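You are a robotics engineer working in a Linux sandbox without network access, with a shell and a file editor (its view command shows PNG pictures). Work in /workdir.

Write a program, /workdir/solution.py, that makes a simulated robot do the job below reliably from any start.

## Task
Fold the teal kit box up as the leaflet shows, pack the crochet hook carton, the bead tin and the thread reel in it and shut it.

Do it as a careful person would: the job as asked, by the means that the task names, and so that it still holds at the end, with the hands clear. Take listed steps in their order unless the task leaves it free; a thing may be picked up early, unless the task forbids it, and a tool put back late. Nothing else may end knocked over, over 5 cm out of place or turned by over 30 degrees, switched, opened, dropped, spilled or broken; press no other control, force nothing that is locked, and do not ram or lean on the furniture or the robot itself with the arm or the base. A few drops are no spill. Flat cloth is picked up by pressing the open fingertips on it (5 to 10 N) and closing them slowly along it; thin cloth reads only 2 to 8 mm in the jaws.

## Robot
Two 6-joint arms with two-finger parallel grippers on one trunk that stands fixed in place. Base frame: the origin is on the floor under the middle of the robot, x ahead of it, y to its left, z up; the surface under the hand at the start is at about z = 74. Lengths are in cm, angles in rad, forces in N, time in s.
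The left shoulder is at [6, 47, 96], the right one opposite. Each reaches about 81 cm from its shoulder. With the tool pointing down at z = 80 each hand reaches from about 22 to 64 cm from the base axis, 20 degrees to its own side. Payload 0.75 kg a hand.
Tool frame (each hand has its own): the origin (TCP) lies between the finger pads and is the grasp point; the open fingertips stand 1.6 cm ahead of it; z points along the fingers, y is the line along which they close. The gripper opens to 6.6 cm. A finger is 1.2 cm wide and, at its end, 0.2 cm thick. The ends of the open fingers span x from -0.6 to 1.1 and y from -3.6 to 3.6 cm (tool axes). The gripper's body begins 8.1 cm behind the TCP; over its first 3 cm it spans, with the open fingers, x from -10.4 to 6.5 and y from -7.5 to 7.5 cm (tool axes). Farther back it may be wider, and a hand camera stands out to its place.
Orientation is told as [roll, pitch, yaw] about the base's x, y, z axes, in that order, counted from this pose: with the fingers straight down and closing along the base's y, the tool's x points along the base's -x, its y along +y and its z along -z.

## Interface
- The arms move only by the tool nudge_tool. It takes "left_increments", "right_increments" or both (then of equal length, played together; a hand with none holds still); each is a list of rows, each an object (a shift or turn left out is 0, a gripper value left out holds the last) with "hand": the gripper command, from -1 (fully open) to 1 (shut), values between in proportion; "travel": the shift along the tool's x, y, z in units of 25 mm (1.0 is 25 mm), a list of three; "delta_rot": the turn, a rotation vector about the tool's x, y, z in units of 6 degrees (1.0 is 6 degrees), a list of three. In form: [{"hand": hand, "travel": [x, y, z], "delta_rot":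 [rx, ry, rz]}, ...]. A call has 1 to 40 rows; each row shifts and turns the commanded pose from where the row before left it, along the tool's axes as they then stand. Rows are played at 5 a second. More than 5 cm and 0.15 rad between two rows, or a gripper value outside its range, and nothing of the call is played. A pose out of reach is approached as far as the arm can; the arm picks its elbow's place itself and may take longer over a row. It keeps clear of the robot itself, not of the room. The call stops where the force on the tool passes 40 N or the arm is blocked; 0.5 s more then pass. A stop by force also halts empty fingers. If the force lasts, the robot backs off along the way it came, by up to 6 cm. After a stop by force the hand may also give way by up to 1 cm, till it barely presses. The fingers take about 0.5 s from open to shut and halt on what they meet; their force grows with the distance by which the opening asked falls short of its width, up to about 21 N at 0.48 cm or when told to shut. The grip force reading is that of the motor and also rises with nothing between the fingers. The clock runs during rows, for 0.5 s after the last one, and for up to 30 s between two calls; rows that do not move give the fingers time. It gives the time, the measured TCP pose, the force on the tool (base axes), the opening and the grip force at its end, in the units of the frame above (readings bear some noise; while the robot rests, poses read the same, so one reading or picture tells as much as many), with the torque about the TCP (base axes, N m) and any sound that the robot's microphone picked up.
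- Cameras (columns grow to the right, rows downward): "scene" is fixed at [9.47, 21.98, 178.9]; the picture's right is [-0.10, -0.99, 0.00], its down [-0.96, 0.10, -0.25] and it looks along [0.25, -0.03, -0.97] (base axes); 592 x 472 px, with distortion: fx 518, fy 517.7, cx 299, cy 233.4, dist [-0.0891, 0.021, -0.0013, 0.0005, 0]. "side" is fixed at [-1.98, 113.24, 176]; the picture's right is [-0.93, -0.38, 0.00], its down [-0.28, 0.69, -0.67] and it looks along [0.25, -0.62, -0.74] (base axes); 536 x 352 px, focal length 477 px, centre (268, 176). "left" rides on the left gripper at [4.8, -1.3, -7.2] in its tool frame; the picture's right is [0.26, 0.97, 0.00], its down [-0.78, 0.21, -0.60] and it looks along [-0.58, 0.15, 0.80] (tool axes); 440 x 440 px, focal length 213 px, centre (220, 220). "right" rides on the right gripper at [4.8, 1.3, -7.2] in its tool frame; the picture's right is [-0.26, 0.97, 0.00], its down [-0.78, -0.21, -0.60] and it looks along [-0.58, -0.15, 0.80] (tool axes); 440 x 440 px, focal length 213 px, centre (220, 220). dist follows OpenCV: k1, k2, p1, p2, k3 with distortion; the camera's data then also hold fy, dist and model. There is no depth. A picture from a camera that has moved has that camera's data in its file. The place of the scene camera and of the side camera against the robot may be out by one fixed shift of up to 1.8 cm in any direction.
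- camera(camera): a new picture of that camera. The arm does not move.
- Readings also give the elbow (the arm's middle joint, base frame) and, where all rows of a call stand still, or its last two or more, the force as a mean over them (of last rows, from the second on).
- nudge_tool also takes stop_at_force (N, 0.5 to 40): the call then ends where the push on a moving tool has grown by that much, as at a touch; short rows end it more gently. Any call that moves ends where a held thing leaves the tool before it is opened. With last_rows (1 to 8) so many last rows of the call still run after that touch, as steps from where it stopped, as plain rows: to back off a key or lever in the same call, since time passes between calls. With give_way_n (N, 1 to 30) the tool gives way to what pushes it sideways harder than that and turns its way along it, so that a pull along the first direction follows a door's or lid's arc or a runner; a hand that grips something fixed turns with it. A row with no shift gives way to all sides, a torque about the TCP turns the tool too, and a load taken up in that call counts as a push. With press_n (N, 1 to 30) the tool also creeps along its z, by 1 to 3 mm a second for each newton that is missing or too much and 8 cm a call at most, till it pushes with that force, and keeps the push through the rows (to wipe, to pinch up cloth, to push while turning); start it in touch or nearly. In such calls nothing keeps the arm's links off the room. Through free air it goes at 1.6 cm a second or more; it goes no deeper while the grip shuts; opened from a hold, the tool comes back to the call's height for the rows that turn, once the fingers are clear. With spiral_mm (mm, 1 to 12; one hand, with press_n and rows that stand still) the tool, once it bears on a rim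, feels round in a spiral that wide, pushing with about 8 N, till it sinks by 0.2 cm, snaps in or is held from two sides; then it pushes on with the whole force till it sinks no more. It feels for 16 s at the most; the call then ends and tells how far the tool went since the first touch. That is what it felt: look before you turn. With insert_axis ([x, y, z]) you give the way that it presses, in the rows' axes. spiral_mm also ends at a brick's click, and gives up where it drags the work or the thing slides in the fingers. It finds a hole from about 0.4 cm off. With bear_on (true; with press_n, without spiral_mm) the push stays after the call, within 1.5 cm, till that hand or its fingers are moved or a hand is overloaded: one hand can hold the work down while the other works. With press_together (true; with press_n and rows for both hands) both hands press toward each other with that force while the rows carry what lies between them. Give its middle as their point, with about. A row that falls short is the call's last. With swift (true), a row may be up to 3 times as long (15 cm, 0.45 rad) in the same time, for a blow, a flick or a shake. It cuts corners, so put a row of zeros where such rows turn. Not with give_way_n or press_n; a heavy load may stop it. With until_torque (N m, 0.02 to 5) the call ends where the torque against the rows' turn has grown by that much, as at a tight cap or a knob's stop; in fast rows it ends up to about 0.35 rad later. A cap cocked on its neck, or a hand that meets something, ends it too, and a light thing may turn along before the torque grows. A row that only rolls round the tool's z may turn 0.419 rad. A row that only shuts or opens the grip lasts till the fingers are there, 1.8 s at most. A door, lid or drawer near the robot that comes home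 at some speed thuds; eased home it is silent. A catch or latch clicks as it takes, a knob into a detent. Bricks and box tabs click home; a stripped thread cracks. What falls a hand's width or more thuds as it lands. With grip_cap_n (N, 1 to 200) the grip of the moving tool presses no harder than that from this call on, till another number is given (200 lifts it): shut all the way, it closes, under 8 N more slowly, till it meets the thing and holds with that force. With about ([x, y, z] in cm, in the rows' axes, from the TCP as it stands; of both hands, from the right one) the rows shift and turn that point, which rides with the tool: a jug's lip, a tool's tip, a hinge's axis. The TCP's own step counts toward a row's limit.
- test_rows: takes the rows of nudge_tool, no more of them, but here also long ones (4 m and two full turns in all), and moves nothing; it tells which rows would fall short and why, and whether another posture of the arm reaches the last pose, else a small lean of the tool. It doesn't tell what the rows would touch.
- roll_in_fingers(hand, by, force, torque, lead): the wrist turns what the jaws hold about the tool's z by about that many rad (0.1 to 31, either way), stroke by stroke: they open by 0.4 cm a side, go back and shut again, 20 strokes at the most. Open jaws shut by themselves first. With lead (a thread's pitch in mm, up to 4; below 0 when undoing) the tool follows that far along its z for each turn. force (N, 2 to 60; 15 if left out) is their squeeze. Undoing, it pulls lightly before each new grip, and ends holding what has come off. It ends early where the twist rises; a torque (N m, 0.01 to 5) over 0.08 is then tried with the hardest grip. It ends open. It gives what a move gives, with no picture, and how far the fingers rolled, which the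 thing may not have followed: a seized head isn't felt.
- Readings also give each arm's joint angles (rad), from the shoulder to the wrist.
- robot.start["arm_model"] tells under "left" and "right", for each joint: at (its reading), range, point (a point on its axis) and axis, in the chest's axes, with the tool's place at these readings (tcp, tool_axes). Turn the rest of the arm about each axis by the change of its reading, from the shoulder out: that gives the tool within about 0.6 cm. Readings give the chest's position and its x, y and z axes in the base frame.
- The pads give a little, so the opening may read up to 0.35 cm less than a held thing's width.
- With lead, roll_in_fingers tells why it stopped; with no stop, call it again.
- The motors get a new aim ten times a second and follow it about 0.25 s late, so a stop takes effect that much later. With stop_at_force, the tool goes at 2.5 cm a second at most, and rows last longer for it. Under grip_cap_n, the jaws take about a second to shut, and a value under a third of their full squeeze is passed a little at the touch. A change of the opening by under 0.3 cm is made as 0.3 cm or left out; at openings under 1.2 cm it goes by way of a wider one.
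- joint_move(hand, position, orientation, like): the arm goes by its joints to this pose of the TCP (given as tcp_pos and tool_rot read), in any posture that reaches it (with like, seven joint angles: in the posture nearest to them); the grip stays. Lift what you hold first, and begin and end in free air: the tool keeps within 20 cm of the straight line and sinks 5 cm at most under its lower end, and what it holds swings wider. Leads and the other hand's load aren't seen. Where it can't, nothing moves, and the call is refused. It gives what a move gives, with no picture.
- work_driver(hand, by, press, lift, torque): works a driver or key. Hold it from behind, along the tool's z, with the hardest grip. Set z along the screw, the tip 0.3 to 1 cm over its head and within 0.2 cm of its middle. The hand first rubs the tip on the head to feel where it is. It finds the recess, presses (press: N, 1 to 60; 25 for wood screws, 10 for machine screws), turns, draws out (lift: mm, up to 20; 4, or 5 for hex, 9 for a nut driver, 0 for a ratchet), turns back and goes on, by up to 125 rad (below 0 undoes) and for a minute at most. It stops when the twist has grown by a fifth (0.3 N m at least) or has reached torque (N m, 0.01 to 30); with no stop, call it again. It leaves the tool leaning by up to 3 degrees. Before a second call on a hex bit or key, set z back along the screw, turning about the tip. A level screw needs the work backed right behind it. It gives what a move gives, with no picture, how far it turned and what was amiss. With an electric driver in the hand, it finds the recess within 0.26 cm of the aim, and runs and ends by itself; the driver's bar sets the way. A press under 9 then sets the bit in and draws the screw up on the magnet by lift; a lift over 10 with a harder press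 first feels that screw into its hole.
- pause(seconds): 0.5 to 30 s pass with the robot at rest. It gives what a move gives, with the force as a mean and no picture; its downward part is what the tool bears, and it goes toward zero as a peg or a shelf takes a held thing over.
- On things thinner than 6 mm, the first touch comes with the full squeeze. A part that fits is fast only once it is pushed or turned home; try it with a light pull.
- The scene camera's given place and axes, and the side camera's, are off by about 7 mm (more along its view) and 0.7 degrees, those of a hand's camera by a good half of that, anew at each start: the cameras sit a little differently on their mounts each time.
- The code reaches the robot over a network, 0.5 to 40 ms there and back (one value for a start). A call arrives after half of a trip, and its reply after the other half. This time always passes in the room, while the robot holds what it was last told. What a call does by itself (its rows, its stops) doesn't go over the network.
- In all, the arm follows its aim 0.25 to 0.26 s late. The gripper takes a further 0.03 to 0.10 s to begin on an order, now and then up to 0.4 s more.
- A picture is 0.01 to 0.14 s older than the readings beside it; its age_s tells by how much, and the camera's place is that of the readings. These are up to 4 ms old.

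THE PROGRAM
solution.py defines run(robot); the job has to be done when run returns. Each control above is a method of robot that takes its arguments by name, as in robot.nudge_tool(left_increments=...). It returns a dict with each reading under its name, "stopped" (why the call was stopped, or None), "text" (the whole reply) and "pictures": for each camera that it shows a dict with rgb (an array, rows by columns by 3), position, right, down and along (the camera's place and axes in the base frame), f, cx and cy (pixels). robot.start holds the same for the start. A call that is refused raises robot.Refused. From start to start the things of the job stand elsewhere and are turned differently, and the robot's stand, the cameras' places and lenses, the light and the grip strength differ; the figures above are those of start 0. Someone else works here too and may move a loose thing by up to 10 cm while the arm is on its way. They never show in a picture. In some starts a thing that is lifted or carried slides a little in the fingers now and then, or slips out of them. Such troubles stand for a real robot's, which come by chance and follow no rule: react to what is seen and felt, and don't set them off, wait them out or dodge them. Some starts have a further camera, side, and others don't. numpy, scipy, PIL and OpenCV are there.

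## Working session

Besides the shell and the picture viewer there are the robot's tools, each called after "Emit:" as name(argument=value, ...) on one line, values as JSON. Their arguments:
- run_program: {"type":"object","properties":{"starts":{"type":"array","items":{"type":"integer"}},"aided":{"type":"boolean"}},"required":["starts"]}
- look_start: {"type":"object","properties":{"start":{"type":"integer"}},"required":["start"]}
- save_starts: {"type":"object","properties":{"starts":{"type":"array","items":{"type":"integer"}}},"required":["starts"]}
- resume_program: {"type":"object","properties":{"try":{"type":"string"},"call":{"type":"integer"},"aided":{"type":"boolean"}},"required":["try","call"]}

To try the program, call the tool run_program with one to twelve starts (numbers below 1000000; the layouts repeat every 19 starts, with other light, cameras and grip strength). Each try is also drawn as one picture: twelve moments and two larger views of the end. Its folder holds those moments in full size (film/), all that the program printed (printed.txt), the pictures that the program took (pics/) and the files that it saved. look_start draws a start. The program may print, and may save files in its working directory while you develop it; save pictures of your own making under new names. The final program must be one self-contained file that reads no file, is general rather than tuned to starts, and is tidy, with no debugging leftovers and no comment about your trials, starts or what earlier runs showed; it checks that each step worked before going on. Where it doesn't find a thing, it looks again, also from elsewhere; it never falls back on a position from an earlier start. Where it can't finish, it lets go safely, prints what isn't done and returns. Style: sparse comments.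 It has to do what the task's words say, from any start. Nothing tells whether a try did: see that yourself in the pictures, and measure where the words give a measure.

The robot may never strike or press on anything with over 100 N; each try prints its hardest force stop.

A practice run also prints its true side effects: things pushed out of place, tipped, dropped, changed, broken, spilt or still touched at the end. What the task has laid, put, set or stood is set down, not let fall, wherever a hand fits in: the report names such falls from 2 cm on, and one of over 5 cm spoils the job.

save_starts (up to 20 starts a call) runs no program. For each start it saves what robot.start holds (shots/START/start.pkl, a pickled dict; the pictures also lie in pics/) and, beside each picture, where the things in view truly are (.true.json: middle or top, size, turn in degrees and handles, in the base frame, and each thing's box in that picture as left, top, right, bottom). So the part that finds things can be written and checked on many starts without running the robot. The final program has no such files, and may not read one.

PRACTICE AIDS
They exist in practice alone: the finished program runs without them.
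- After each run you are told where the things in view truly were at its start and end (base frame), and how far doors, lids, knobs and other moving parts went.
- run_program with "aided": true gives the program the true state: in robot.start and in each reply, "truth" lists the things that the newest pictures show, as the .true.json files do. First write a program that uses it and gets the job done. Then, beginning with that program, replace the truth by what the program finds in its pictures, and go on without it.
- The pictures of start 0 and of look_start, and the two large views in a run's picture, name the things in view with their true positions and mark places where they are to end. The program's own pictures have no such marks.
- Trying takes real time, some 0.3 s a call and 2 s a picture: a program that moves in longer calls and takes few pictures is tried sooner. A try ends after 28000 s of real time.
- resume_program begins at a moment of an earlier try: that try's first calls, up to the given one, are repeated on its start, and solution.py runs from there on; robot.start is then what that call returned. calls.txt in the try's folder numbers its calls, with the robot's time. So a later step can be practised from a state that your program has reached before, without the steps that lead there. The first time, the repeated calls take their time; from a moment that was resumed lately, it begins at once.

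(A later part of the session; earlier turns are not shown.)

```bash
cd /workdir && for s in 6 7; do echo "#### $s"; awk '/== 6/,/== 7/' runs/053_start$s/trace.txt | grep -v "\. travel" | cut -c1-200 | head -34; done
```

```text
#### 6
325 == 6 lock the front wall
325 slide_box [38.5, -1.5] 1.5
325 hold_down -2 6 30 180 -38
327   . hold_down  L7 (-2.26 5.92 0.25) g0.00/25 F[8, -12, 18] ns=85 nfe=87 nbe=-17 fs=91 ffe=87 fbe=-25 box [38.4, -1.6, 74.1] 1.0 t0
329   SEE sr q0.02 0.00 0 (38.9 -1.6 1) d(0.10 -0.13 0.5) iw 32~3[35] nfe 96~2[87] 
329 roll_front_over
331   . roll_front_over  R38 (5.72 -7.03 5.89) g1.83/0 F[-17, -18, 30] fw=49 t=11 iw=109 ns=89 nfe=128 nbe=-17 fs=90 ffe=130 fbe=-25 box [38.5, -1.2, 74.1] 3.0 t0
332   . roll_front_over  R4 (5.70 -6.87 5.93) g0.57/2 F[7, 12, 17] fw=45 t=10 iw=110 ns=88 nfe=107 nbe=-17 fs=90 ffe=106 fbe=-25 box [38.5, -1.2, 74.1] 3.0 t0
333   . roll_front_over  R3 (5.73 -7.00 5.89) g0.00/7 F[3, 7, 17] fw=40 t=10 iw=112 ns=88 nfe=94 nbe=-17 fs=90 ffe=91 fbe=-25 box [38.5, -1.2, 74.1] 3.0 t0
334   .   R11 (4.79 -6.55 9.09) g6.60/0 F[13, 14, -2] fw=22 t=1 iw=64 ns=89 nfe=87 nbe=-17 fs=91 ffe=87 fbe=-25 box [38.5, -1.1, 74.1] 3.0 t0
335   .   L9 (-2.08 5.38 8.53) g0.00/26 F[-2, 2, -7] fw=22 t=1 iw=63 ns=89 nfe=87 nbe=-17 fs=91 ffe=87 fbe=-25 box [38.6, -1.2, 74.1] 3.0 t0
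339   SEE sr q0.03 0.00 6 (39.2 -1.1 3) d(0.17 -0.01 0.3) fw 25~3[22] t 18~6[1] iw 43~7[63] ns 87~2[89] nfe 88~4[87] fs 92~2[91] ffe 88~4[87] 
340   .   L3 (-7.71 46.30 22.47) g6.57/0 F[-6, 1, 0] fw=22 t=1 iw=63 ns=89 nfe=87 ffe=87 box [38.6, -1.2, 74.1] 3.0 t0
341   .   R3 (-3.24 -35.46 15.91) g6.60/0 F[-6, 1, 3] fw=22 t=1 iw=63 ns=89 nfe=87 ffe=87 box [38.6, -1.2, 74.1] 3.0 t0
341 slide_box [38.5, -1.5] 1.5
341 hold_down -2 6 30 180 -38
343   . hold_down  L7 (-2.09 5.94 0.26) g0.00/24 F[10, -13, 20] fw=22 ns=89 nfe=87 nbe=-17 fs=91 ffe=87 fbe=-25 box [38.4, -1.0, 74.1] 3.0 t0
345   SEE sr q0.06 0.00 0 (39.0 -0.8 3) d(0.21 0.03 0.4) fw 25~2[22] t 18~5[1] iw 42~5[63] ns 88~2[89] nfe 88~4[87] ffe 88~4[87] 
345 roll_front_over
347   . roll_front_over  R28 (4.86 -7.43 3.18) g4.98/33 F[-15, -16, 12] fw=66 t=6 iw=109 ns=90 nfe=108 nbe=-17 fs=90 ffe=108 fbe=-25 box [38.3, -0.5, 74.1] 3.0 t0
348   . roll_front_over  R4 (4.83 -7.46 3.18) g4.98/33 F[14, 19, 0] fw=65 t=6 iw=109 ns=90 nfe=99 nbe=-17 fs=90 ffe=99 fbe=-25 box [38.3, -0.5, 74.1] 3.0 t0
349   . roll_front_over  R3 (4.83 -7.47 3.18) g5.01/14 F[12, 18, 0] fw=65 t=6 iw=109 ns=90 nfe=98 nbe=-17 fs=90 ffe=98 fbe=-25 box [38.3, -0.5, 74.1] 3.0 t0
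350   .   R11 (4.74 -6.39 8.99) g6.60/0 F[-1, 0, -7] fw=49 t=2 iw=64 ns=89 nfe=87 nbe=-17 fs=90 ffe=88 fbe=-25 box [38.3, -0.5, 74.1] 3.0 t0
351   .   L9 (-1.97 5.51 8.29) g0.00/25 F[0, -1, -7] fw=43 t=2 iw=66 bw=-1 ns=89 nfe=87 nbe=-17 fs=90 ffe=88 fbe=-25 box [38.3, 0.0, 74.1] 4.0 t0
355   SEE sr q0.02 0.01 3 (39.0 0.1 4) d(0.26 -0.13 0.2) fw 32~3[35] t 25~11[2] iw 59~11[64] ns 87~2[89] nfe 88~4[87] fs 91~2[90] ffe 88~4[87] 
356   .   L3 (-7.08 45.42 22.17) g6.60/0 F[7, -1, 4] fw=35 t=2 iw=64 ns=89 nfe=87 ffe=87 box [38.3, 0.1, 74.1] 4.0 t0
357   .   R3 (-3.78 -35.59 15.99) g6.60/0 F[1, 0, 3] fw=35 t=2 iw=64 ns=89 nfe=87 ffe=87 box [38.3, 0.1, 74.1] 4.0 t0
357 slide_box [38.5, -1.5] 1.5
358   MISS left [ 0.32  0.16 -0.56] 1.0
359   . slide_box  L2 (-8.83 3.95 3.55) g3.99/0 F[3, -3, 3] fw=35 t=2 iw=64 bw=-1 ns=89 nfe=87 nbe=-17 fs=90 ffe=87 fbe=-25 box [38.3, 0.1, 74.1] 4.0 t0
360   . slide_box  L1 (-8.87 3.99 3.40) g0.09/33 F[0, 0, 5] fw=35 t=2 iw=64 ns=90 nfe=87 nbe=-17 fs=90 ffe=87 fbe=-25 box [38.1, 0.1, 74.1] 4.0 t0
361   . slide_box  L7 (-8.79 3.00 3.73) g0.09/33 F[-7, 13, 2] fw=35 t=2 iw=64 bw=-1 ns=89 nfe=87 nbe=-17 fs=90 ffe=87 fbe=-25 box [38.0, -1.5, 74.3] 0.0 t1
362   . slide_box  L6 (-8.95 2.96 9.80) g6.57/0 F[-1, 1, -6] fw=35 t=2 iw=64 bw=-1 ns=89 nfe=87 nbe=-17 fs=90 ffe=87 fbe=-25 box [38.0, -1.5, 74.1] 0.0 t0
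365   SEE slr q0.01 0.00 7 (38.6 -1.5 1) d(0.20 -0.13 0.7) fw 36~2[35] t 15~7[2] iw 59~7[64] ns 87~1[89] nfe 91~3[87] ffe 88~3[87] 
#### 7
252 == 6 lock the front wall
252 slide_box [38.5, -1.5] 1.5
252 hold_down -2 6 30 180 -38
254   . hold_down  L7 (-2.11 5.84 0.13) g0.00/23 F[10, -14, 19] ns=85 nfe=87 nbe=-13 fs=89 ffe=87 fbe=-12 box [39.0, -1.6, 74.1] 0.0 t0
256   SEE sr q0.02 0.00 1 (38.6 -1.7 0) d(0.04 -0.06 0.5) iw 33~2[33] nfe 88~2[87] nbe -12~2[-13] 
256 roll_front_over
257   MISS right [ 0.56 -0.25 -0.11] 0.9
258   . roll_front_over  R38 (4.59 -7.46 2.79) g1.99/2 F[-10, -8, 5] fw=90 t=14 iw=140 ns=90 nfe=90 nbe=-13 fs=90 ffe=90 fbe=-12 box [38.9, -1.4, 74.1] 1.0 t0
259   . roll_front_over  R4 (4.52 -7.89 2.54) g0.56/9 F[-2, 0, -1] fw=90 t=53 iw=126 ns=90 nfe=90 nbe=-13 fs=90 ffe=90 fbe=-12 box [38.9, -1.4, 74.1] 0.0 t0 >> stopped in row 4 (right hand): the held 
260   . roll_front_over  L5 (-2.12 5.99 0.14) g0.00/22 F[5, -11, 18] R5 (4.52 -7.90 2.52) g0.56/8 F[-13, -10, 3] fw=90 t=54 iw=125 ns=90 nfe=90 nbe=-13 fs=90 ffe=90 fbe=-12 box [38.9, -1.4, 74.1] 0.0 
261   . roll_front_over  R3 (4.52 -7.88 2.52) g0.54/11 F[-10, -6, 4] fw=90 t=54 iw=125 ns=90 nfe=90 nbe=-13 fs=90 ffe=90 fbe=-12 box [38.9, -1.4, 74.1] 0.0 t0
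261 press_home
262   . press_home  L40 (-7.98 -4.10 8.73) g0.00/23 F[-3, 15, 1] fw=90 t=55 iw=125 ns=90 nfe=90 nbe=-13 fs=90 ffe=90 fbe=-12 box [39.0, -1.4, 74.1] 0.0 t0
263   . press_home  L5 (-5.94 -8.24 7.89) g0.00/23 F[-5, 18, 2] fw=90 t=55 iw=125 ns=90 nfe=90 nbe=-13 fs=90 ffe=90 fbe=-12 box [39.0, -1.4, 74.1] 0.0 t0
264   . press_home  L5 (-5.95 -8.16 6.06) g0.00/23 F[0, -4, 4] fw=90 t=55 iw=125 ns=90 nfe=90 nbe=-13 fs=90 ffe=90 fbe=-12 box [39.1, -1.4, 74.1] 0.0 t0
265   . press_home  L4 (-6.16 -7.82 5.49) g0.00/23 F[6, -4, 17] fw=90 t=56 iw=123 ns=90 nfe=90 nbe=-13 fs=90 ffe=90 fbe=-12 box [39.1, -1.4, 74.1] 0.0 t0
266   . press_home  R4 (4.67 -7.95 2.50) g1.38/1 F[-6, -4, 3] fw=90 t=75 iw=99 ns=90 nfe=90 nbe=-13 fs=90 ffe=90 fbe=-12 box [39.0, -1.4, 74.1] -1.0 t0
267   . press_home  R4 (4.67 -7.97 2.49) g0.78/12 F[3, 5, 7] fw=90 t=74 iw=102 ns=90 nfe=90 nbe=-13 fs=90 ffe=90 fbe=-12 box [39.1, -1.5, 74.1] -2.0 t0
268   . press_home  L2 (-6.30 -7.70 5.39) g0.00/23 F[9, -14, 21] fw=90 t=74 iw=102 ns=90 nfe=91 nbe=-13 fs=90 ffe=91 fbe=-12 box [39.1, -1.5, 74.1] -2.0 t0
269   . press_home  R4 (4.84 -8.05 2.44) g1.38/0 F[3, 4, 3] fw=90 t=74 iw=102 ns=90 nfe=91 nbe=-13 fs=90 ffe=91 fbe=-12 box [39.1, -1.5, 74.1] -2.0 t0
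270   . press_home  R4 (4.82 -8.03 2.43) g0.78/12 F[-6, -5, 3] fw=90 t=74 iw=102 ns=90 nfe=91 nbe=-13 fs=90 ffe=91 fbe=-12 box [39.1, -1.5, 74.1] -2.0 t0
271   . press_home  L2 (-6.40 -7.58 5.36) g0.00/23 F[7, -1, 26] fw=90 t=74 iw=102 ns=90 nfe=91 nbe=-13 fs=90 ffe=91 fbe=-12 box [39.1, -1.5, 74.1] -2.0 t0
272   . press_home  R4 (4.76 -8.02 2.41) g1.39/0 F[0, 1, 2] fw=91 t=74 iw=102 ns=90 nfe=91 nbe=-13 fs=90 ffe=91 fbe=-12 box [39.0, -1.4, 74.1] -2.0 t0
273   . press_home  R4 (4.73 -8.01 2.40) g0.77/22 F[-5, -5, 3] fw=90 t=74 iw=102 ns=90 nfe=91 nbe=-13 fs=90 ffe=91 fbe=-12 box [39.0, -1.5, 74.1] -2.0 t0
274   . press_home  L12 (-9.93 -1.27 10.01) g0.00/23 F[4, -15, -5] fw=90 t=72 iw=108 ns=90 nfe=90 nbe=-13 fs=90 ffe=90 fbe=-12 box [39.0, -1.4, 74.1] -2.0 t0
275   .   R12 (4.67 -6.18 9.30) g6.60/0 F[0, 0, -8] fw=52 t=40 iw=73 ns=87 nfe=87 nbe=-13 fs=89 ffe=87 fbe=-12 box [38.7, 1.0, 74.1] -1.0 t0
279   SEE sr q0.01 0.00 7 (38.4 1.0 -0) d(0.11 0.02 0.6) fw 51~3[52] t 35~8[40] iw 79~9[73] ns 89~2[87] nfe 88~5[87] nbe -12~2[-13] fs 89~2[89] ffe 88~5[87] 
280   .   L3 (-9.77 43.68 22.19) g6.60/0 F[-3, -1, 1] fw=52 t=40 iw=73 nfe=87 nbe=-13 ffe=87 box [38.7, 1.0, 74.1] -1.0 t0
281   .   R3 (-0.35 -37.43 16.08) g6.60/0 F[3, 0, 5] fw=52 t=40 iw=73 nfe=87 nbe=-13 ffe=87 box [38.7, 1.0, 74.1] -1.0 t0
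281 slide_box [38.5, -1.5] 1.5
282   MISS left [-0.24  0.73 -0.81] 1.7
283   . slide_box  L2 (-8.80 3.96 3.39) g4.00/0 F[0, 1, 4] fw=52 t=40 iw=73 ns=87 nfe=87 nbe=-13 fs=89 ffe=87 fbe=-12 box [38.7, 1.0, 74.1] -1.0 t0
284   . slide_box  L1 (-8.77 3.78 3.34) g0.09/29 F[2, -4, 6] fw=52 t=40 iw=73 ns=89 nfe=87 nbe=-13 fs=89 ffe=87 fbe=-12 box [38.7, 1.0, 74.1] -1.0 t0
285   . slide_box  L7 (-8.28 1.15 3.72) g0.09/29 F[-6, 14, 1] fw=52 t=40 iw=73 ns=89 nfe=87 nbe=-13 fs=89 ffe=87 fbe=-12 box [39.1, -1.6, 74.3] 0.0 t1
```

```bash
cd /workdir && for s in 0 1 8 10 11 12; do echo "#### $s"; awk '/== 6/,/== 7/' runs/053_start$s/trace.txt | grep -E "SEE|\. roll_front|\. press_home|SETB" | sed -E 's/ (nbe|fbe)=-?[0-9]+//g; s/ box \[.*t[0-9]//; s/roll_front_over/rfo/; s/press_home/ph/' | cut -c1-140 | head -32; done
```

```text
#### 0
265   SEE sr q0.02 0.01 0 (38.7 -1.5 2) d(0.49 -0.32 0.6) iw 26~3[27] 
267   . rfo  R39 (4.51 -7.28 2.63) g1.96/2 F[-11, -10, 6] fw=91 t=24 iw=138 ns=91 nfe=90 fs=91 ffe=90
268   . rfo  R4 (4.29 -7.52 2.38) g0.60/7 F[13, 22, -6] fw=90 t=51 iw=128 ns=92 nfe=90 fs=91 ffe=90
269   . rfo  R3 (4.21 -7.62 2.37) g0.54/13 F[4, 12, -2] fw=90 t=53 iw=127 ns=92 nfe=90 fs=91 ffe=90
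270   . ph  L40 (-7.66 -4.14 8.93) g0.00/16 F[-3, 14, 2] fw=90 t=54 iw=125 ns=92 nfe=90 fs=91 ffe=90
271   . ph  L5 (-5.59 -8.17 8.11) g0.00/16 F[-4, 16, 2] fw=90 t=54 iw=125 ns=92 nfe=90 fs=91 ffe=90
272   . ph  L5 (-5.40 -9.05 6.07) g0.00/17 F[-1, -2, 5] fw=90 t=54 iw=125 ns=92 nfe=90 fs=91 ffe=90
273   . ph  L4 (-5.68 -8.85 5.92) g0.00/17 F[8, -10, 18] fw=90 t=55 iw=125 ns=92 nfe=90 fs=91 ffe=90
274   . ph  R4 (4.72 -8.37 2.48) g1.46/0 F[7, 8, -5] fw=90 t=75 iw=99 ns=91 nfe=90 fs=91 ffe=90
275   . ph  R4 (4.68 -8.34 2.49) g0.86/12 F[2, 3, 0] fw=90 t=74 iw=100 ns=91 nfe=90 fs=91 ffe=90
276   . ph  L2 (-5.92 -8.65 5.75) g0.00/17 F[10, -19, 24] fw=90 t=74 iw=100 ns=91 nfe=90 fs=91 ffe=90
277   . ph  R4 (4.76 -8.50 2.53) g1.37/0 F[8, 8, -3] fw=90 t=74 iw=100 ns=91 nfe=90 fs=91 ffe=90
278   . ph  R4 (4.71 -8.45 2.54) g0.86/14 F[6, 8, -1] fw=90 t=74 iw=100 ns=91 nfe=90 fs=91 ffe=90
279   . ph  L2 (-5.88 -8.63 6.01) g0.00/0 F[-2, 7, 0] fw=90 t=71 iw=109 ns=91 nfe=90 fs=91 ffe=90 >> left hand out of reach, approached as f
280   . ph  L9 (-6.19 -8.37 5.65) g0.00/0 F[11, -21, 20] R9 (4.65 -8.38 2.55) g1.42/0 F[-1, -2, 0] fw=90 t=84 iw=85 ns=91 nfe=90 fs=91 ffe=9
281   . ph  L10 (-6.20 -8.37 5.65) g0.00/0 F[12, -20, 21] R10 (4.65 -8.37 2.55) g1.42/0 F[-3, -2, 0] fw=90 t=84 iw=85 ns=91 nfe=90 fs=91 ffe
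282   . ph  L15 (-6.21 -8.36 5.65) g0.00/0 F[12, -21, 21] R15 (4.64 -8.39 2.56) g1.42/0 F[-7, -8, 0] fw=90 t=84 iw=85 ns=91 nfe=90 fs=91 ffe
283   . ph  L9 (-6.22 -8.35 5.65) g0.00/0 F[10, -17, 22] R9 (4.63 -8.32 2.56) g1.21/12 F[-2, -1, 0] fw=90 t=84 iw=85 ns=90 nfe=90 fs=91 ffe=
284   . ph  L14 (-6.22 -8.35 5.65) g0.00/0 F[10, -18, 22] R14 (4.63 -8.33 2.56) g1.21/11 F[-2, -1, 0] fw=90 t=84 iw=85 ns=90 nfe=90 fs=91 ff
285   . ph  L19 (-6.23 -8.35 5.65) g0.00/0 F[10, -17, 22] R19 (4.62 -8.32 2.56) g1.21/11 F[-2, 1, 0] fw=90 t=84 iw=85 ns=90 nfe=90 fs=91 ffe
286   . ph  L8 (-11.36 -0.75 6.04) g0.00/0 F[2, -14, -5] fw=90 t=71 iw=109 ns=88 nfe=90 fs=91 ffe=90
291   SEE sr q0.01 0.00 5 (38.1 0.5 2) d(0.50 -0.06 0.7) fw 51~3[52] t 34~10[44] iw 78~10[69] ns 86~2[88] nfe 88~5[86] fs 92~2[91] ffe 88~5[
301   SEE slr q0.01 0.01 1 (38.8 -1.5 0) d(0.54 0.03 1.4) fw 51~3[51] t 36~6[44] iw 78~5[69] ns 88~1[88] nfe 88~5[86] fs 92~1[91] ffe 88~4[8
305   SEE sr q0.02 0.01 0 (38.6 -1.5 0) d(0.52 -0.14 1.1) fw 51~2[51] t 35~4[44] iw 79~4[69] nfe 88~5[86] ffe 88~4[89] 
307   . rfo  R24 (4.56 -7.51 2.34) g1.87/0 F[-14, -14, 2] fw=89 t=58 iw=108 ns=90 nfe=90 fs=91 ffe=90
308   . rfo  R4 (4.52 -7.68 2.13) g0.58/9 F[16, 20, -8] fw=90 t=63 iw=117 ns=90 nfe=90 fs=91 ffe=90
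309   . rfo  R3 (4.47 -7.70 2.14) g0.56/12 F[6, 12, -2] fw=90 t=63 iw=117 ns=90 nfe=90 fs=91 ffe=90
310   . ph  L40 (-7.92 -4.50 8.72) g0.00/17 F[-3, 13, 2] fw=90 t=63 iw=117 ns=90 nfe=90 fs=91 ffe=90
311   . ph  L5 (-5.97 -8.46 8.02) g0.00/16 F[-4, 17, 2] fw=90 t=63 iw=117 ns=90 nfe=90 fs=91 ffe=90
312   . ph  L4 (-5.70 -8.80 6.09) g0.00/16 F[0, -3, 6] fw=90 t=62 iw=117 ns=90 nfe=90 fs=91 ffe=90
313   . ph  L4 (-6.02 -8.39 5.82) g0.00/16 F[8, -11, 18] fw=90 t=70 iw=110 ns=90 nfe=90 fs=91 ffe=90
314   . ph  R4 (4.82 -8.18 2.36) g1.38/0 F[12, 13, -5] fw=90 t=88 iw=92 ns=90 nfe=90 fs=91 ffe=90 >> heard: click, click
#### 1
288   SEE sr q0.01 0.00 1 (39.2 -1.4 1) d(0.18 -0.16 0.1) iw 25~3[24] nbe -8~3[-13] 
290   . rfo  R39 (4.54 -7.35 2.59) g1.96/1 F[-12, -9, 5] fw=91 t=18 iw=141 ns=91 nfe=90 fs=91 ffe=90
291   . rfo  R4 (4.36 -7.80 2.26) g0.56/9 F[5, 5, 0] fw=90 t=54 iw=126 ns=91 nfe=90 fs=91 ffe=90 >> stopped in row 4 (right hand): the held 
292   . rfo  L5 (-2.33 6.06 0.34) g0.00/17 F[4, -10, 20] R5 (4.30 -7.77 2.26) g0.58/9 F[-14, -9, 1] fw=90 t=54 iw=126 ns=91 nfe=90 fs=91 ffe
293   . rfo  R3 (4.29 -7.77 2.26) g0.55/11 F[-14, -9, 0] fw=90 t=54 iw=126 ns=91 nfe=90 fs=91 ffe=90
294   . ph  L40 (-8.01 -4.24 8.79) g0.00/18 F[-4, 14, 1] fw=90 t=54 iw=125 ns=91 nfe=90 fs=91 ffe=90
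295   . ph  L5 (-5.92 -8.21 8.10) g0.00/17 F[-6, 18, 1] fw=90 t=54 iw=125 ns=91 nfe=90 fs=91 ffe=90
296   . ph  L5 (-5.69 -8.74 5.86) g0.00/17 F[0, -5, 4] fw=90 t=54 iw=125 ns=91 nfe=90 fs=91 ffe=90
297   . ph  L4 (-5.85 -8.39 5.71) g0.00/17 F[6, 0, 18] fw=90 t=58 iw=122 ns=91 nfe=90 fs=91 ffe=90
298   . ph  R4 (4.44 -7.87 2.26) g1.38/0 F[2, 2, 1] fw=90 t=76 iw=96 ns=91 nfe=90 fs=91 ffe=90
299   . ph  R4 (4.42 -7.82 2.26) g1.01/14 F[5, 5, 1] fw=90 t=76 iw=96 ns=91 nfe=90 fs=91 ffe=90
300   . ph  L2 (-6.03 -8.19 5.54) g0.00/17 F[6, -6, 23] fw=90 t=76 iw=96 ns=91 nfe=92 fs=91 ffe=92
301   . ph  R4 (4.35 -7.79 2.22) g1.42/0 F[1, 2, 0] fw=90 t=76 iw=96 ns=91 nfe=92 fs=91 ffe=92
302   . ph  R4 (4.35 -7.79 2.21) g1.02/12 F[1, 2, 0] fw=90 t=76 iw=96 ns=91 nfe=92 fs=91 ffe=92
303   . ph  L2 (-5.87 -8.24 5.87) g0.00/0 F[0, -1, 0] fw=90 t=72 iw=109 ns=90 nfe=90 fs=90 ffe=90 >> stopped in row 2 (left hand): the force
304   . ph  L9 (-6.22 -7.81 5.57) g0.00/0 F[13, -17, 28] R9 (4.34 -7.70 2.21) g1.36/0 F[7, 7, 0] fw=90 t=74 iw=102 ns=89 nfe=90 fs=90 ffe=90
305   . ph  R4 (4.26 -7.66 2.24) g0.79/17 F[-5, -5, 0] fw=90 t=74 iw=103 ns=89 nfe=90 fs=90 ffe=90
306   . ph  L12 (-9.86 -1.69 10.24) g0.00/0 F[4, -14, -3] fw=90 t=72 iw=108 ns=89 nfe=90 fs=90 ffe=90
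311   SEE sr q0.01 0.00 5 (38.6 0.8 3) d(0.18 -0.04 0.7) fw 53~3[52] t 36~7[41] iw 73~7[72] ns 86~3[87] nfe 88~5[87] nbe -8~3[-13] fs 90~2[8
321   SEE slr q0.02 0.00 8 (38.6 -1.1 1) d(0.10 -0.00 0.0) fw 52~2[52] t 31~4[41] iw 63~4[72] ns 88~1[88] nfe 87~4[87] nbe -10~2[-13] fs 89~
325   SEE sr q0.02 0.00 0 (38.5 -0.9 1) d(0.16 -0.01 0.8) fw 52~2[51] t 32~4[41] iw 66~4[72] nfe 87~4[87] nbe -10~2[-13] ffe 87~4[87] 
327   . rfo  R24 (4.61 -7.69 1.99) g1.93/1 F[-12, -11, 4] fw=90 t=50 iw=116 ns=89 nfe=90 fs=90 ffe=90
328   . rfo  R4 (4.24 -8.09 1.68) g0.65/3 F[2, 7, -7] fw=90 t=54 iw=125 ns=89 nfe=90 fs=90 ffe=90
329   . rfo  R3 (4.25 -8.07 1.69) g0.56/12 F[12, 17, -1] fw=90 t=55 iw=125 ns=89 nfe=90 fs=90 ffe=90
330   . ph  L40 (-7.92 -4.24 8.77) g0.00/16 F[-4, 15, 3] fw=90 t=55 iw=125 ns=89 nfe=90 fs=90 ffe=90
331   . ph  L5 (-6.06 -8.31 7.99) g0.00/16 F[-5, 18, 1] fw=90 t=55 iw=125 ns=89 nfe=90 fs=90 ffe=90
332   . ph  L5 (-5.61 -8.98 5.92) g0.00/16 F[-1, 1, 4] fw=90 t=55 iw=125 ns=89 nfe=90 fs=90 ffe=90
333   . ph  L4 (-5.82 -8.65 5.69) g0.00/15 F[9, -21, 18] fw=90 t=61 iw=119 ns=89 nfe=90 fs=90 ffe=90
334   . ph  R4 (4.58 -8.50 1.93) g1.42/1 F[1, 2, -5] fw=90 t=75 iw=100 ns=89 nfe=90 fs=90 ffe=90
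335   . ph  R4 (4.55 -8.52 1.97) g0.59/12 F[7, 9, 0] fw=90 t=76 iw=105 ns=89 nfe=90 fs=89 ffe=90
336   . ph  L2 (-6.02 -8.38 5.51) g0.00/16 F[4, 3, 22] fw=90 t=83 iw=98 ns=89 nfe=90 fs=89 ffe=90
337   . ph  R4 (4.72 -8.59 1.94) g1.39/0 F[9, 10, -3] fw=90 t=89 iw=91 ns=89 nfe=90 fs=89 ffe=90 >> heard: click, click
#### 8
303   SEE sr q0.01 0.00 0 (38.8 -1.2 0) d(0.07 -0.10 0.2) iw 29~3[34] fbe -14~2[-13] 
305   . rfo  R38 (4.68 -7.24 2.78) g1.92/2 F[-10, -6, 7] fw=90 t=17 iw=140 ns=90 nfe=90 fs=90 ffe=90
306   . rfo  R4 (4.45 -7.76 2.50) g0.54/10 F[-2, -2, 0] fw=90 t=53 iw=126 ns=90 nfe=90 fs=90 ffe=90 >> stopped in row 4 (right hand): the he
307   . rfo  L5 (-2.13 5.97 0.23) g0.00/24 F[7, -11, 18] R5 (4.45 -7.72 2.50) g0.54/10 F[-5, -1, 4] fw=90 t=54 iw=125 ns=90 nfe=90 fs=90 ffe
308   . rfo  R3 (4.45 -7.70 2.50) g0.54/10 F[-4, -1, 3] fw=90 t=54 iw=125 ns=90 nfe=90 fs=90 ffe=90
309   . ph  L40 (-7.98 -4.22 8.80) g0.00/25 F[-4, 14, 2] fw=90 t=55 iw=125 bw=-2 ns=90 nfe=90 fs=90 ffe=90
310   . ph  L5 (-5.96 -8.18 8.07) g0.00/24 F[-4, 17, 2] fw=90 t=55 iw=124 bw=-2 ns=90 nfe=90 fs=90 ffe=90
311   . ph  L5 (-5.87 -8.36 5.94) g0.00/25 F[0, -2, 4] fw=90 t=55 iw=124 bw=-2 ns=90 nfe=90 fs=90 ffe=90
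312   . ph  L4 (-6.05 -8.04 5.66) g0.00/25 F[9, -16, 18] fw=90 t=58 iw=122 ns=90 nfe=90 fs=90 ffe=90
313   . ph  R4 (4.43 -7.67 2.46) g1.38/1 F[-3, -2, -1] fw=90 t=77 iw=95 ns=90 nfe=90 fs=90 ffe=90
314   . ph  R4 (4.41 -7.63 2.47) g0.99/11 F[3, 4, 0] fw=90 t=77 iw=96 ns=90 nfe=90 fs=90 ffe=90
315   . ph  L2 (-6.24 -7.87 5.53) g0.00/25 F[6, -4, 24] fw=90 t=77 iw=96 ns=90 nfe=90 fs=90 ffe=90
316   . ph  R4 (4.37 -7.59 2.48) g1.38/0 F[-3, -3, -1] fw=90 t=77 iw=95 ns=90 nfe=90 fs=90 ffe=90
317   . ph  R4 (4.33 -7.58 2.50) g0.96/17 F[-3, -2, 0] fw=90 t=77 iw=96 ns=90 nfe=90 fs=90 ffe=90
318   . ph  L2 (-6.35 -7.76 5.52) g0.00/25 F[10, -10, 31] fw=90 t=77 iw=96 ns=90 nfe=91 fs=90 ffe=91
319   . ph  R4 (4.36 -7.61 2.50) g1.34/0 F[-2, -2, 0] fw=90 t=77 iw=95 ns=90 nfe=91 fs=90 ffe=91
320   . ph  R4 (4.34 -7.57 2.50) g0.99/12 F[-3, -1, -1] fw=90 t=77 iw=95 ns=90 nfe=91 fs=90 ffe=91
321   . ph  L12 (-10.11 -1.49 9.63) g0.00/25 F[3, -15, -5] fw=90 t=74 iw=106 bw=-2 ns=89 nfe=90 fs=89 ffe=90
326   SEE sr q0.01 0.00 6 (38.6 1.3 1) d(0.03 -0.19 -0.2) fw 53~4[52] t 33~9[41] iw 76~10[72] ns 89~2[89] nfe 88~5[87] fs 88~3[89] ffe 88~5[
336   SEE slr q0.01 0.00 1 (38.8 -1.5 1) d(0.23 -0.14 0.5) fw 53~2[52] t 32~5[41] iw 80~5[72] ns 88~1[89] nfe 88~4[87] fs 88~2[89] ffe 88~4[
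340   SEE sr q0.01 0.00 1 (38.6 -1.3 0) d(0.14 -0.15 0.1) fw 53~2[51] t 31~4[41] iw 79~4[72] nfe 88~4[87] fs 88~2[89] ffe 88~4[87] fbe -14~2
342   . rfo  R24 (4.65 -7.76 2.22) g1.95/1 F[-12, -11, 3] fw=89 t=59 iw=108 ns=90 nfe=90 fs=90 ffe=90
343   . rfo  R4 (4.38 -8.05 1.99) g0.74/2 F[5, 11, -7] fw=90 t=64 iw=116 ns=90 nfe=90 fs=90 ffe=90
344   . rfo  R3 (4.34 -7.99 2.01) g0.58/14 F[1, 6, -2] fw=90 t=63 iw=117 ns=90 nfe=90 fs=90 ffe=90
345   . ph  L40 (-8.16 -4.62 8.89) g0.00/26 F[-3, 14, 2] fw=90 t=63 iw=117 bw=-1 ns=90 nfe=90 fs=90 ffe=90
346   . ph  L5 (-6.11 -8.56 8.23) g0.00/25 F[-4, 17, 2] fw=90 t=63 iw=117 bw=-1 l=1 ns=90 nfe=90 fs=90 ffe=90
347   . ph  L4 (-5.56 -8.56 5.93) g0.00/26 F[-3, 10, 4] fw=90 t=63 iw=117 bw=-1 l=1 ns=90 nfe=90 fs=90 ffe=90
348   . ph  L4 (-5.73 -8.33 5.68) g0.00/25 F[6, -5, 17] fw=90 t=67 iw=113 ns=90 nfe=90 fs=90 ffe=90
349   . ph  R4 (4.75 -8.38 2.37) g1.34/0 F[-2, -2, -1] fw=90 t=88 iw=92 ns=90 nfe=90 fs=90 ffe=90 >> heard: click, click
350   . ph  L10 (-9.60 -1.69 9.72) g0.00/25 F[3, -14, -5] fw=90 t=88 iw=92 bw=-1 ns=90 nw=1 nfe=90 fs=90 ffe=90
355   SEE sr q0.01 0.00 1 (38.4 -1.6 -1) d(0.10 -0.16 0.0) fbe -14~2[-13] 
#### 10
313   SEE sr q0.02 0.00 2 (38.5 -1.3 -1) d(0.04 0.08 0.4) iw 23~3[29] nfe 89~2[87] 
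315   . rfo  R39 (4.57 -7.39 2.53) g1.98/1 F[-12, -11, 5] fw=90 t=14 iw=139 ns=89 nfe=90 fs=90 ffe=90
316   . rfo  R4 (4.55 -8.02 2.20) g0.61/7 F[13, 17, -6] fw=90 t=51 iw=127 ns=89 nfe=90 fs=90 ffe=90
317   . rfo  R3 (4.52 -8.04 2.20) g0.53/13 F[4, 8, -2] fw=90 t=53 iw=126 ns=89 nfe=90 fs=90 ffe=90
318   . ph  L40 (-7.87 -3.68 8.72) g0.00/17 F[-4, 14, 1] fw=90 t=54 iw=125 ns=89 nfe=90 fs=90 ffe=90
319   . ph  L6 (-5.94 -8.25 8.10) g0.00/16 F[-5, 17, 2] fw=90 t=54 iw=125 ns=89 nfe=90 fs=90 ffe=90
320   . ph  L4 (-5.82 -8.53 5.99) g0.00/17 F[1, -3, 6] fw=90 t=54 iw=125 ns=89 nfe=90 fs=90 ffe=90
321   . ph  L4 (-6.01 -8.26 5.85) g0.00/16 F[4, -2, 20] fw=90 t=58 iw=122 ns=89 nfe=90 fs=90 ffe=90
322   . ph  R4 (4.62 -8.26 2.36) g1.37/0 F[11, 12, -3] fw=90 t=76 iw=98 ns=89 nfe=90 fs=90 ffe=90
323   . ph  R4 (4.59 -8.25 2.38) g0.91/13 F[2, 2, -1] fw=90 t=75 iw=99 ns=89 nfe=90 fs=90 ffe=90
324   . ph  L2 (-6.22 -8.07 5.67) g0.00/16 F[10, -17, 25] fw=90 t=75 iw=99 ns=89 nfe=90 fs=90 ffe=90
325   . ph  R4 (4.63 -8.44 2.43) g1.41/0 F[-1, -1, -4] fw=90 t=75 iw=99 ns=89 nfe=90 fs=90 ffe=90
326   . ph  R4 (4.61 -8.40 2.44) g0.91/12 F[6, 7, 0] fw=90 t=75 iw=99 ns=89 nfe=90 fs=90 ffe=90
327   . ph  L2 (-6.10 -8.03 5.89) g0.00/0 F[-1, 4, 0] fw=90 t=71 iw=109 ns=89 nfe=90 fs=90 ffe=90 >> stopped in row 2 (left hand): the force
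328   . ph  L9 (-6.29 -7.81 5.58) g0.00/0 F[9, -11, 24] R9 (4.51 -8.27 2.46) g1.41/0 F[2, 2, 0] fw=90 t=88 iw=79 ns=89 nfe=90 fs=90 ffe=90 >
329   . ph  L9 (-6.29 -7.80 5.58) g0.00/0 F[10, -10, 24] R9 (4.52 -8.28 2.46) g1.41/0 F[6, 7, 0] fw=90 t=88 iw=79 ns=89 nfe=90 fs=90 ffe=90 
330   . ph  L14 (-6.29 -7.80 5.58) g0.00/0 F[10, -10, 24] R14 (4.52 -8.28 2.45) g1.41/0 F[5, 6, 0] fw=90 t=88 iw=79 ns=89 nfe=90 fs=90 ffe=9
331   . ph  L9 (-6.30 -7.79 5.58) g0.00/0 F[10, -9, 24] R9 (4.52 -8.27 2.45) g1.29/12 F[2, 3, 1] fw=90 t=88 iw=79 ns=89 nfe=90 fs=90 ffe=90 
332   . ph  L14 (-6.30 -7.79 5.58) g0.00/0 F[9, -8, 24] R14 (4.52 -8.27 2.45) g1.29/12 F[2, 3, -1] fw=90 t=87 iw=79 ns=89 nfe=90 fs=90 ffe=9
333   . ph  L19 (-6.32 -7.79 5.57) g0.00/0 F[8, -8, 24] R19 (4.50 -8.28 2.48) g1.29/12 F[-9, -8, 0] fw=90 t=88 iw=79 ns=89 nfe=90 fs=90 ffe=
334   . ph  L8 (-6.39 -7.75 5.57) g0.00/0 F[6, 8, 23] fw=90 t=87 iw=80 ns=89 nfe=90 fs=90 ffe=90 >> left hand out of reach, approached as fa
335   . ph  L8 (-6.39 -7.78 5.58) g0.00/0 F[8, -8, 26] fw=90 t=88 iw=78 ns=89 nfe=90 fs=90 ffe=90 >> left hand out of reach, approached as f
336   . ph  L8 (-6.39 -7.78 5.57) g0.00/0 F[7, -7, 26] fw=90 t=88 iw=78 ns=89 nfe=90 fs=90 ffe=90 >> left hand out of reach, approached as f
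341   SEE sr q0.03 0.00 18 (35.4 0.0 -7) d(0.14 -0.09 0.7) fw 54~4[52] t 37~11[47] iw 77~11[67] ns 89~3[90] nfe 88~5[88] fs 90~2[90] ffe 88~
344   SEE sr q0.01 0.00 1 (35.4 0.0 -7) d(0.10 -0.09 0.5) fw 54~2[52] t 38~5[47] iw 78~5[67] ns 90~1[90] nfe 88~2[88] fs 91~1[90] ffe 88~5[8
355   SEE slr q0.02 0.00 3 (38.6 -1.6 -0) d(0.03 -0.04 0.7) t 40~4[47] iw 75~4[67] ns 90~1[89] ffe 87~4[88] 
359   SEE sr q0.03 0.00 1 (38.5 -1.4 -1) d(0.04 0.01 0.2) t 40~3[47] iw 75~4[67] ffe 87~4[88] 
361   . rfo  R24 (4.67 -7.67 2.26) g1.90/1 F[-13, -14, 3] fw=89 t=66 iw=98 ns=90 nfe=90 fs=90 ffe=90
362   . rfo  R4 (4.59 -8.04 2.09) g0.72/2 F[15, 18, -7] fw=90 t=72 iw=108 ns=90 nfe=90 fs=90 ffe=90
363   . rfo  R3 (4.55 -8.00 2.09) g0.57/13 F[7, 10, -2] fw=90 t=72 iw=108 ns=90 nfe=90 fs=90 ffe=90
364   . ph  L40 (-7.87 -3.82 8.65) g0.00/16 F[-3, 14, 2] fw=90 t=72 iw=109 ns=90 nfe=90 fs=90 ffe=90
365   . ph  L6 (-5.96 -8.38 7.97) g0.00/17 F[-5, 18, 2] fw=90 t=72 iw=109 ns=90 nfe=90 fs=90 ffe=90
#### 11
321   SEE sr q0.02 0.00 0 (38.7 -1.1 0) d(0.10 -0.20 0.3) iw 27~3[32] nfe 94~2[87] 
323   . rfo  R39 (5.50 -6.47 5.83) g1.87/0 F[-16, -14, 27] fw=84 t=71 iw=32 ns=87 nfe=89 fs=89 ffe=89
324   . rfo  R4 (5.45 -6.76 5.58) g0.51/0 F[4, 9, 18] fw=87 t=88 iw=31 ns=90 nfe=90 fs=90 ffe=90
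325   . rfo  R3 (5.42 -6.93 5.47) g0.00/10 F[8, 15, 16] fw=88 t=96 iw=38 ns=90 nfe=90 fs=90 ffe=90
331   SEE sr q0.01 0.00 2 (39.1 -0.7 2) d(0.22 -0.08 0.4) fw 50~4[46] t 27~10[49] iw 58~10[36] ns 90~3[91] nfe 88~5[89] fs 90~2[90] ffe 88~5
337   SEE sr q0.01 0.00 0 (39.0 -0.6 3) d(0.25 -0.14 0.5) fw 50~3[46] t 27~7[49] iw 58~7[36] ns 90~2[91] nfe 88~5[89] fs 91~2[90] ffe 88~5[8
339   . rfo  R24 (4.49 -7.34 5.12) g3.83/0 F[4, 1, 0] fw=77 t=51 iw=40 ns=91 nfe=89 fs=89 ffe=89 >> stopped in row 12 (right hand): the held
340   . rfo  L17 (-1.98 6.06 0.35) g0.00/18 F[2, -6, 20] R17 (4.58 -7.35 2.58) g1.96/1 F[-13, -13, 3] fw=89 t=87 iw=79 ns=91 nfe=90 fs=90 ff
341   . rfo  R4 (4.40 -7.34 2.64) g1.03/12 F[8, 15, 0] fw=89 t=80 iw=91 ns=91 nfe=90 fs=90 ffe=90
342   . rfo  R3 (4.39 -7.36 2.65) g0.99/12 F[8, 15, -1] fw=89 t=79 iw=94 ns=91 nfe=90 fs=90 ffe=90
348   SEE sr q0.01 0.00 1 (39.0 -0.2 4) d(0.23 -0.13 0.6) fw 53~4[50] t 31~12[49] iw 71~12[51] ns 90~3[91] nfe 88~5[89] fs 90~2[90] ffe 88~5
351   SEE sr q0.01 0.01 1 (39.0 -0.2 4) d(0.25 -0.12 0.6) fw 54~1[50] t 28~5[49] iw 74~5[51] ns 91~1[91] nfe 88~5[89] fs 91~1[90] ffe 88~5[8
358   SEE sr q0.01 0.00 0 (38.8 -0.0 3) d(0.19 -0.19 0.4) t 28~4[49] iw 74~5[51] nfe 88~5[89] ffe 88~5[88] 
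360   . rfo  R24 (4.91 -7.50 2.35) g1.91/0 F[-13, -15, 3] fw=89 t=82 iw=82 ns=91 nfe=90 fs=90 ffe=90
361   . rfo  R4 (4.85 -7.76 2.38) g0.66/10 F[15, 21, -1] fw=90 t=73 iw=106 ns=91 nfe=90 fs=90 ffe=90
362   . rfo  R3 (4.83 -7.78 2.37) g0.57/12 F[10, 16, -2] fw=90 t=74 iw=106 ns=91 nfe=90 fs=90 ffe=90
363   . ph  L40 (-7.94 -4.17 8.47) g0.00/17 F[-3, 14, 2] fw=90 t=75 iw=106 ns=91 nfe=90 fs=90 ffe=90
364   . ph  L5 (-5.72 -7.96 7.77) g0.00/17 F[-4, 17, 2] fw=90 t=75 iw=106 ns=91 nfe=90 fs=90 ffe=90
365   . ph  L5 (-5.74 -8.79 5.88) g0.00/17 F[0, -4, 4] fw=90 t=75 iw=106 ns=91 nfe=90 fs=90 ffe=90
366   . ph  L4 (-6.03 -8.42 5.60) g0.00/17 F[10, -17, 18] fw=90 t=87 iw=93 ns=91 nfe=90 fs=90 ffe=90 >> heard: click, click
367   . ph  L10 (-10.21 -1.91 9.86) g0.00/18 F[3, -14, -4] fw=90 t=88 iw=93 ns=91 nfe=90 fs=90 ffe=90
372   SEE sr q0.03 0.00 1 (38.9 -0.2 3) d(0.21 -0.06 0.2)  
#### 12
272   SEE sr q0.02 0.00 0 (38.8 -1.1 1) d(-0.00 -0.05 0.6) iw 24~3[28] nfe 91~2[87] 
274   . rfo  R39 (4.73 -7.33 2.67) g1.94/1 F[-11, -10, 5] fw=90 t=14 iw=141 ns=90 nfe=90 fs=90 ffe=90
275   . rfo  R4 (4.72 -7.84 2.45) g1.09/0 F[0, 0, 0] fw=90 t=46 iw=126 ns=90 nfe=90 fs=91 ffe=90 >> stopped in row 4 (right hand): the held 
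276   . rfo  L5 (-2.26 5.93 0.38) g0.00/26 F[9, -12, 22] R5 (4.54 -7.93 2.38) g0.64/2 F[8, 10, 4] fw=90 t=53 iw=126 ns=90 nfe=90 fs=91 ffe=9
277   . rfo  R3 (4.50 -7.93 2.34) g0.54/13 F[5, 8, 5] fw=90 t=54 iw=126 ns=90 nfe=90 fs=91 ffe=90
278   . ph  L40 (-7.95 -4.19 8.77) g0.00/26 F[-4, 16, 2] fw=90 t=55 iw=125 bw=-1 ns=90 nfe=90 fs=91 ffe=90
279   . ph  L5 (-6.00 -8.21 8.00) g0.00/26 F[-6, 19, 1] fw=90 t=55 iw=125 bw=-1 ns=90 nfe=90 fs=91 ffe=90
280   . ph  L5 (-6.08 -8.49 5.91) g0.00/26 F[0, -5, 4] fw=90 t=55 iw=125 bw=-1 ns=90 nfe=90 fs=91 ffe=90
281   . ph  L4 (-6.22 -8.21 5.79) g0.00/26 F[10, -14, 19] fw=90 t=57 iw=123 ns=90 nfe=90 fs=91 ffe=90
282   . ph  R4 (4.38 -8.04 2.29) g1.46/0 F[-1, 1, 0] fw=90 t=76 iw=97 ns=90 nfe=90 fs=91 ffe=90
283   . ph  R4 (4.33 -7.97 2.31) g0.93/17 F[-3, -2, 0] fw=90 t=75 iw=98 ns=90 nfe=90 fs=91 ffe=90
284   . ph  L2 (-6.43 -8.04 5.65) g0.00/26 F[8, 0, 23] fw=90 t=75 iw=98 ns=90 nfe=90 fs=91 ffe=90
285   . ph  R4 (4.30 -7.93 2.31) g1.42/0 F[1, 2, 0] fw=90 t=76 iw=98 ns=90 nfe=90 fs=91 ffe=90
286   . ph  R4 (4.28 -7.90 2.30) g0.88/18 F[1, 2, 2] fw=90 t=75 iw=100 ns=90 nfe=90 fs=91 ffe=90
287   . ph  L2 (-6.50 -7.99 5.67) g0.00/26 F[12, -16, 28] fw=90 t=74 iw=100 ns=90 nfe=91 fs=91 ffe=91 >> left hand out of reach, approached 
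288   . ph  L9 (-6.52 -7.98 5.66) g0.00/26 F[12, -14, 29] R9 (4.35 -7.98 2.29) g1.38/0 F[-3, -2, -1] fw=90 t=75 iw=100 ns=90 nfe=91 fs=91 ff
289   . ph  L14 (-6.53 -7.98 5.66) g0.00/25 F[12, -15, 29] R14 (4.38 -8.13 2.18) g1.42/1 F[5, 8, 5] fw=90 t=74 iw=100 ns=90 nfe=91 fs=91 ffe
290   . ph  L19 (-6.54 -7.98 5.67) g0.00/26 F[11, -15, 28] R19 (4.37 -8.15 2.16) g1.42/2 F[-7, -4, 3] fw=90 t=74 iw=100 ns=90 nfe=91 fs=91 f
291   . ph  L9 (-6.60 -8.00 5.65) g0.00/26 F[11, -17, 27] R9 (4.32 -8.11 2.15) g0.90/17 F[-8, -6, 3] fw=90 t=74 iw=100 ns=90 nfe=91 fs=91 ff
292   . ph  L14 (-6.60 -7.99 5.65) g0.00/26 F[11, -16, 28] R14 (4.32 -8.11 2.15) g0.90/18 F[-10, -5, 4] fw=90 t=74 iw=100 ns=90 nfe=91 fs=91
293   . ph  L19 (-6.60 -7.99 5.65) g0.00/25 F[12, -15, 27] R19 (4.32 -8.11 2.15) g0.90/17 F[-2, 2, 7] fw=90 t=74 iw=100 ns=90 nfe=91 fs=91 f
294   . ph  L8 (-6.59 -7.99 5.64) g0.00/26 F[12, -16, 27] fw=90 t=74 iw=100 ns=90 nfe=91 fs=91 ffe=91 >> left hand out of reach, approached 
295   . ph  L8 (-6.59 -7.99 5.64) g0.00/26 F[11, -15, 27] fw=90 t=74 iw=100 ns=90 nfe=91 fs=91 ffe=91 >> left hand out of reach, approached 
296   . ph  L8 (-6.59 -7.99 5.64) g0.00/26 F[12, -15, 27] fw=90 t=74 iw=100 ns=90 nfe=91 fs=91 ffe=91 >> left hand out of reach, approached 
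301   SEE sr q0.03 0.00 21 (35.3 1.5 -4) d(0.22 -0.14 0.6) fw 54~4[52] t 38~8[42] iw 76~9[74] ns 88~2[90] nfe 89~5[88] fs 93~2[91] ffe 88~5[
311   SEE slr q0.02 0.00 1 (38.7 -1.3 1) d(0.06 0.02 0.6) fw 54~2[52] t 39~5[42] iw 75~5[74] ns 89~1[89] nfe 89~4[87] fs 92~1[90] ffe 88~5[8
315   SEE sr q0.03 0.00 0 (38.6 -1.2 1) d(0.12 -0.03 0.5) fw 54~2[51] t 39~4[42] iw 76~4[74] nfe 89~4[87] ffe 88~5[88] 
317   . rfo  R24 (4.60 -7.68 2.19) g1.94/0 F[-12, -12, 3] fw=89 t=57 iw=107 ns=90 nfe=90 fs=90 ffe=90
318   . rfo  R4 (4.38 -8.08 1.91) g0.74/2 F[2, 7, -8] fw=90 t=62 iw=118 ns=90 nfe=90 fs=90 ffe=90
319   . rfo  R3 (4.34 -8.04 1.92) g0.54/14 F[12, 17, -1] fw=90 t=62 iw=118 ns=90 nfe=90 fs=90 ffe=90
320   . ph  L40 (-7.85 -4.33 8.84) g0.00/26 F[-3, 13, 3] fw=90 t=61 iw=119 ns=90 nfe=90 fs=90 ffe=90
321   . ph  L5 (-5.87 -8.36 8.09) g0.00/25 F[-5, 20, 2] fw=90 t=61 iw=119 ns=90 nfe=90 fs=90 ffe=90
```

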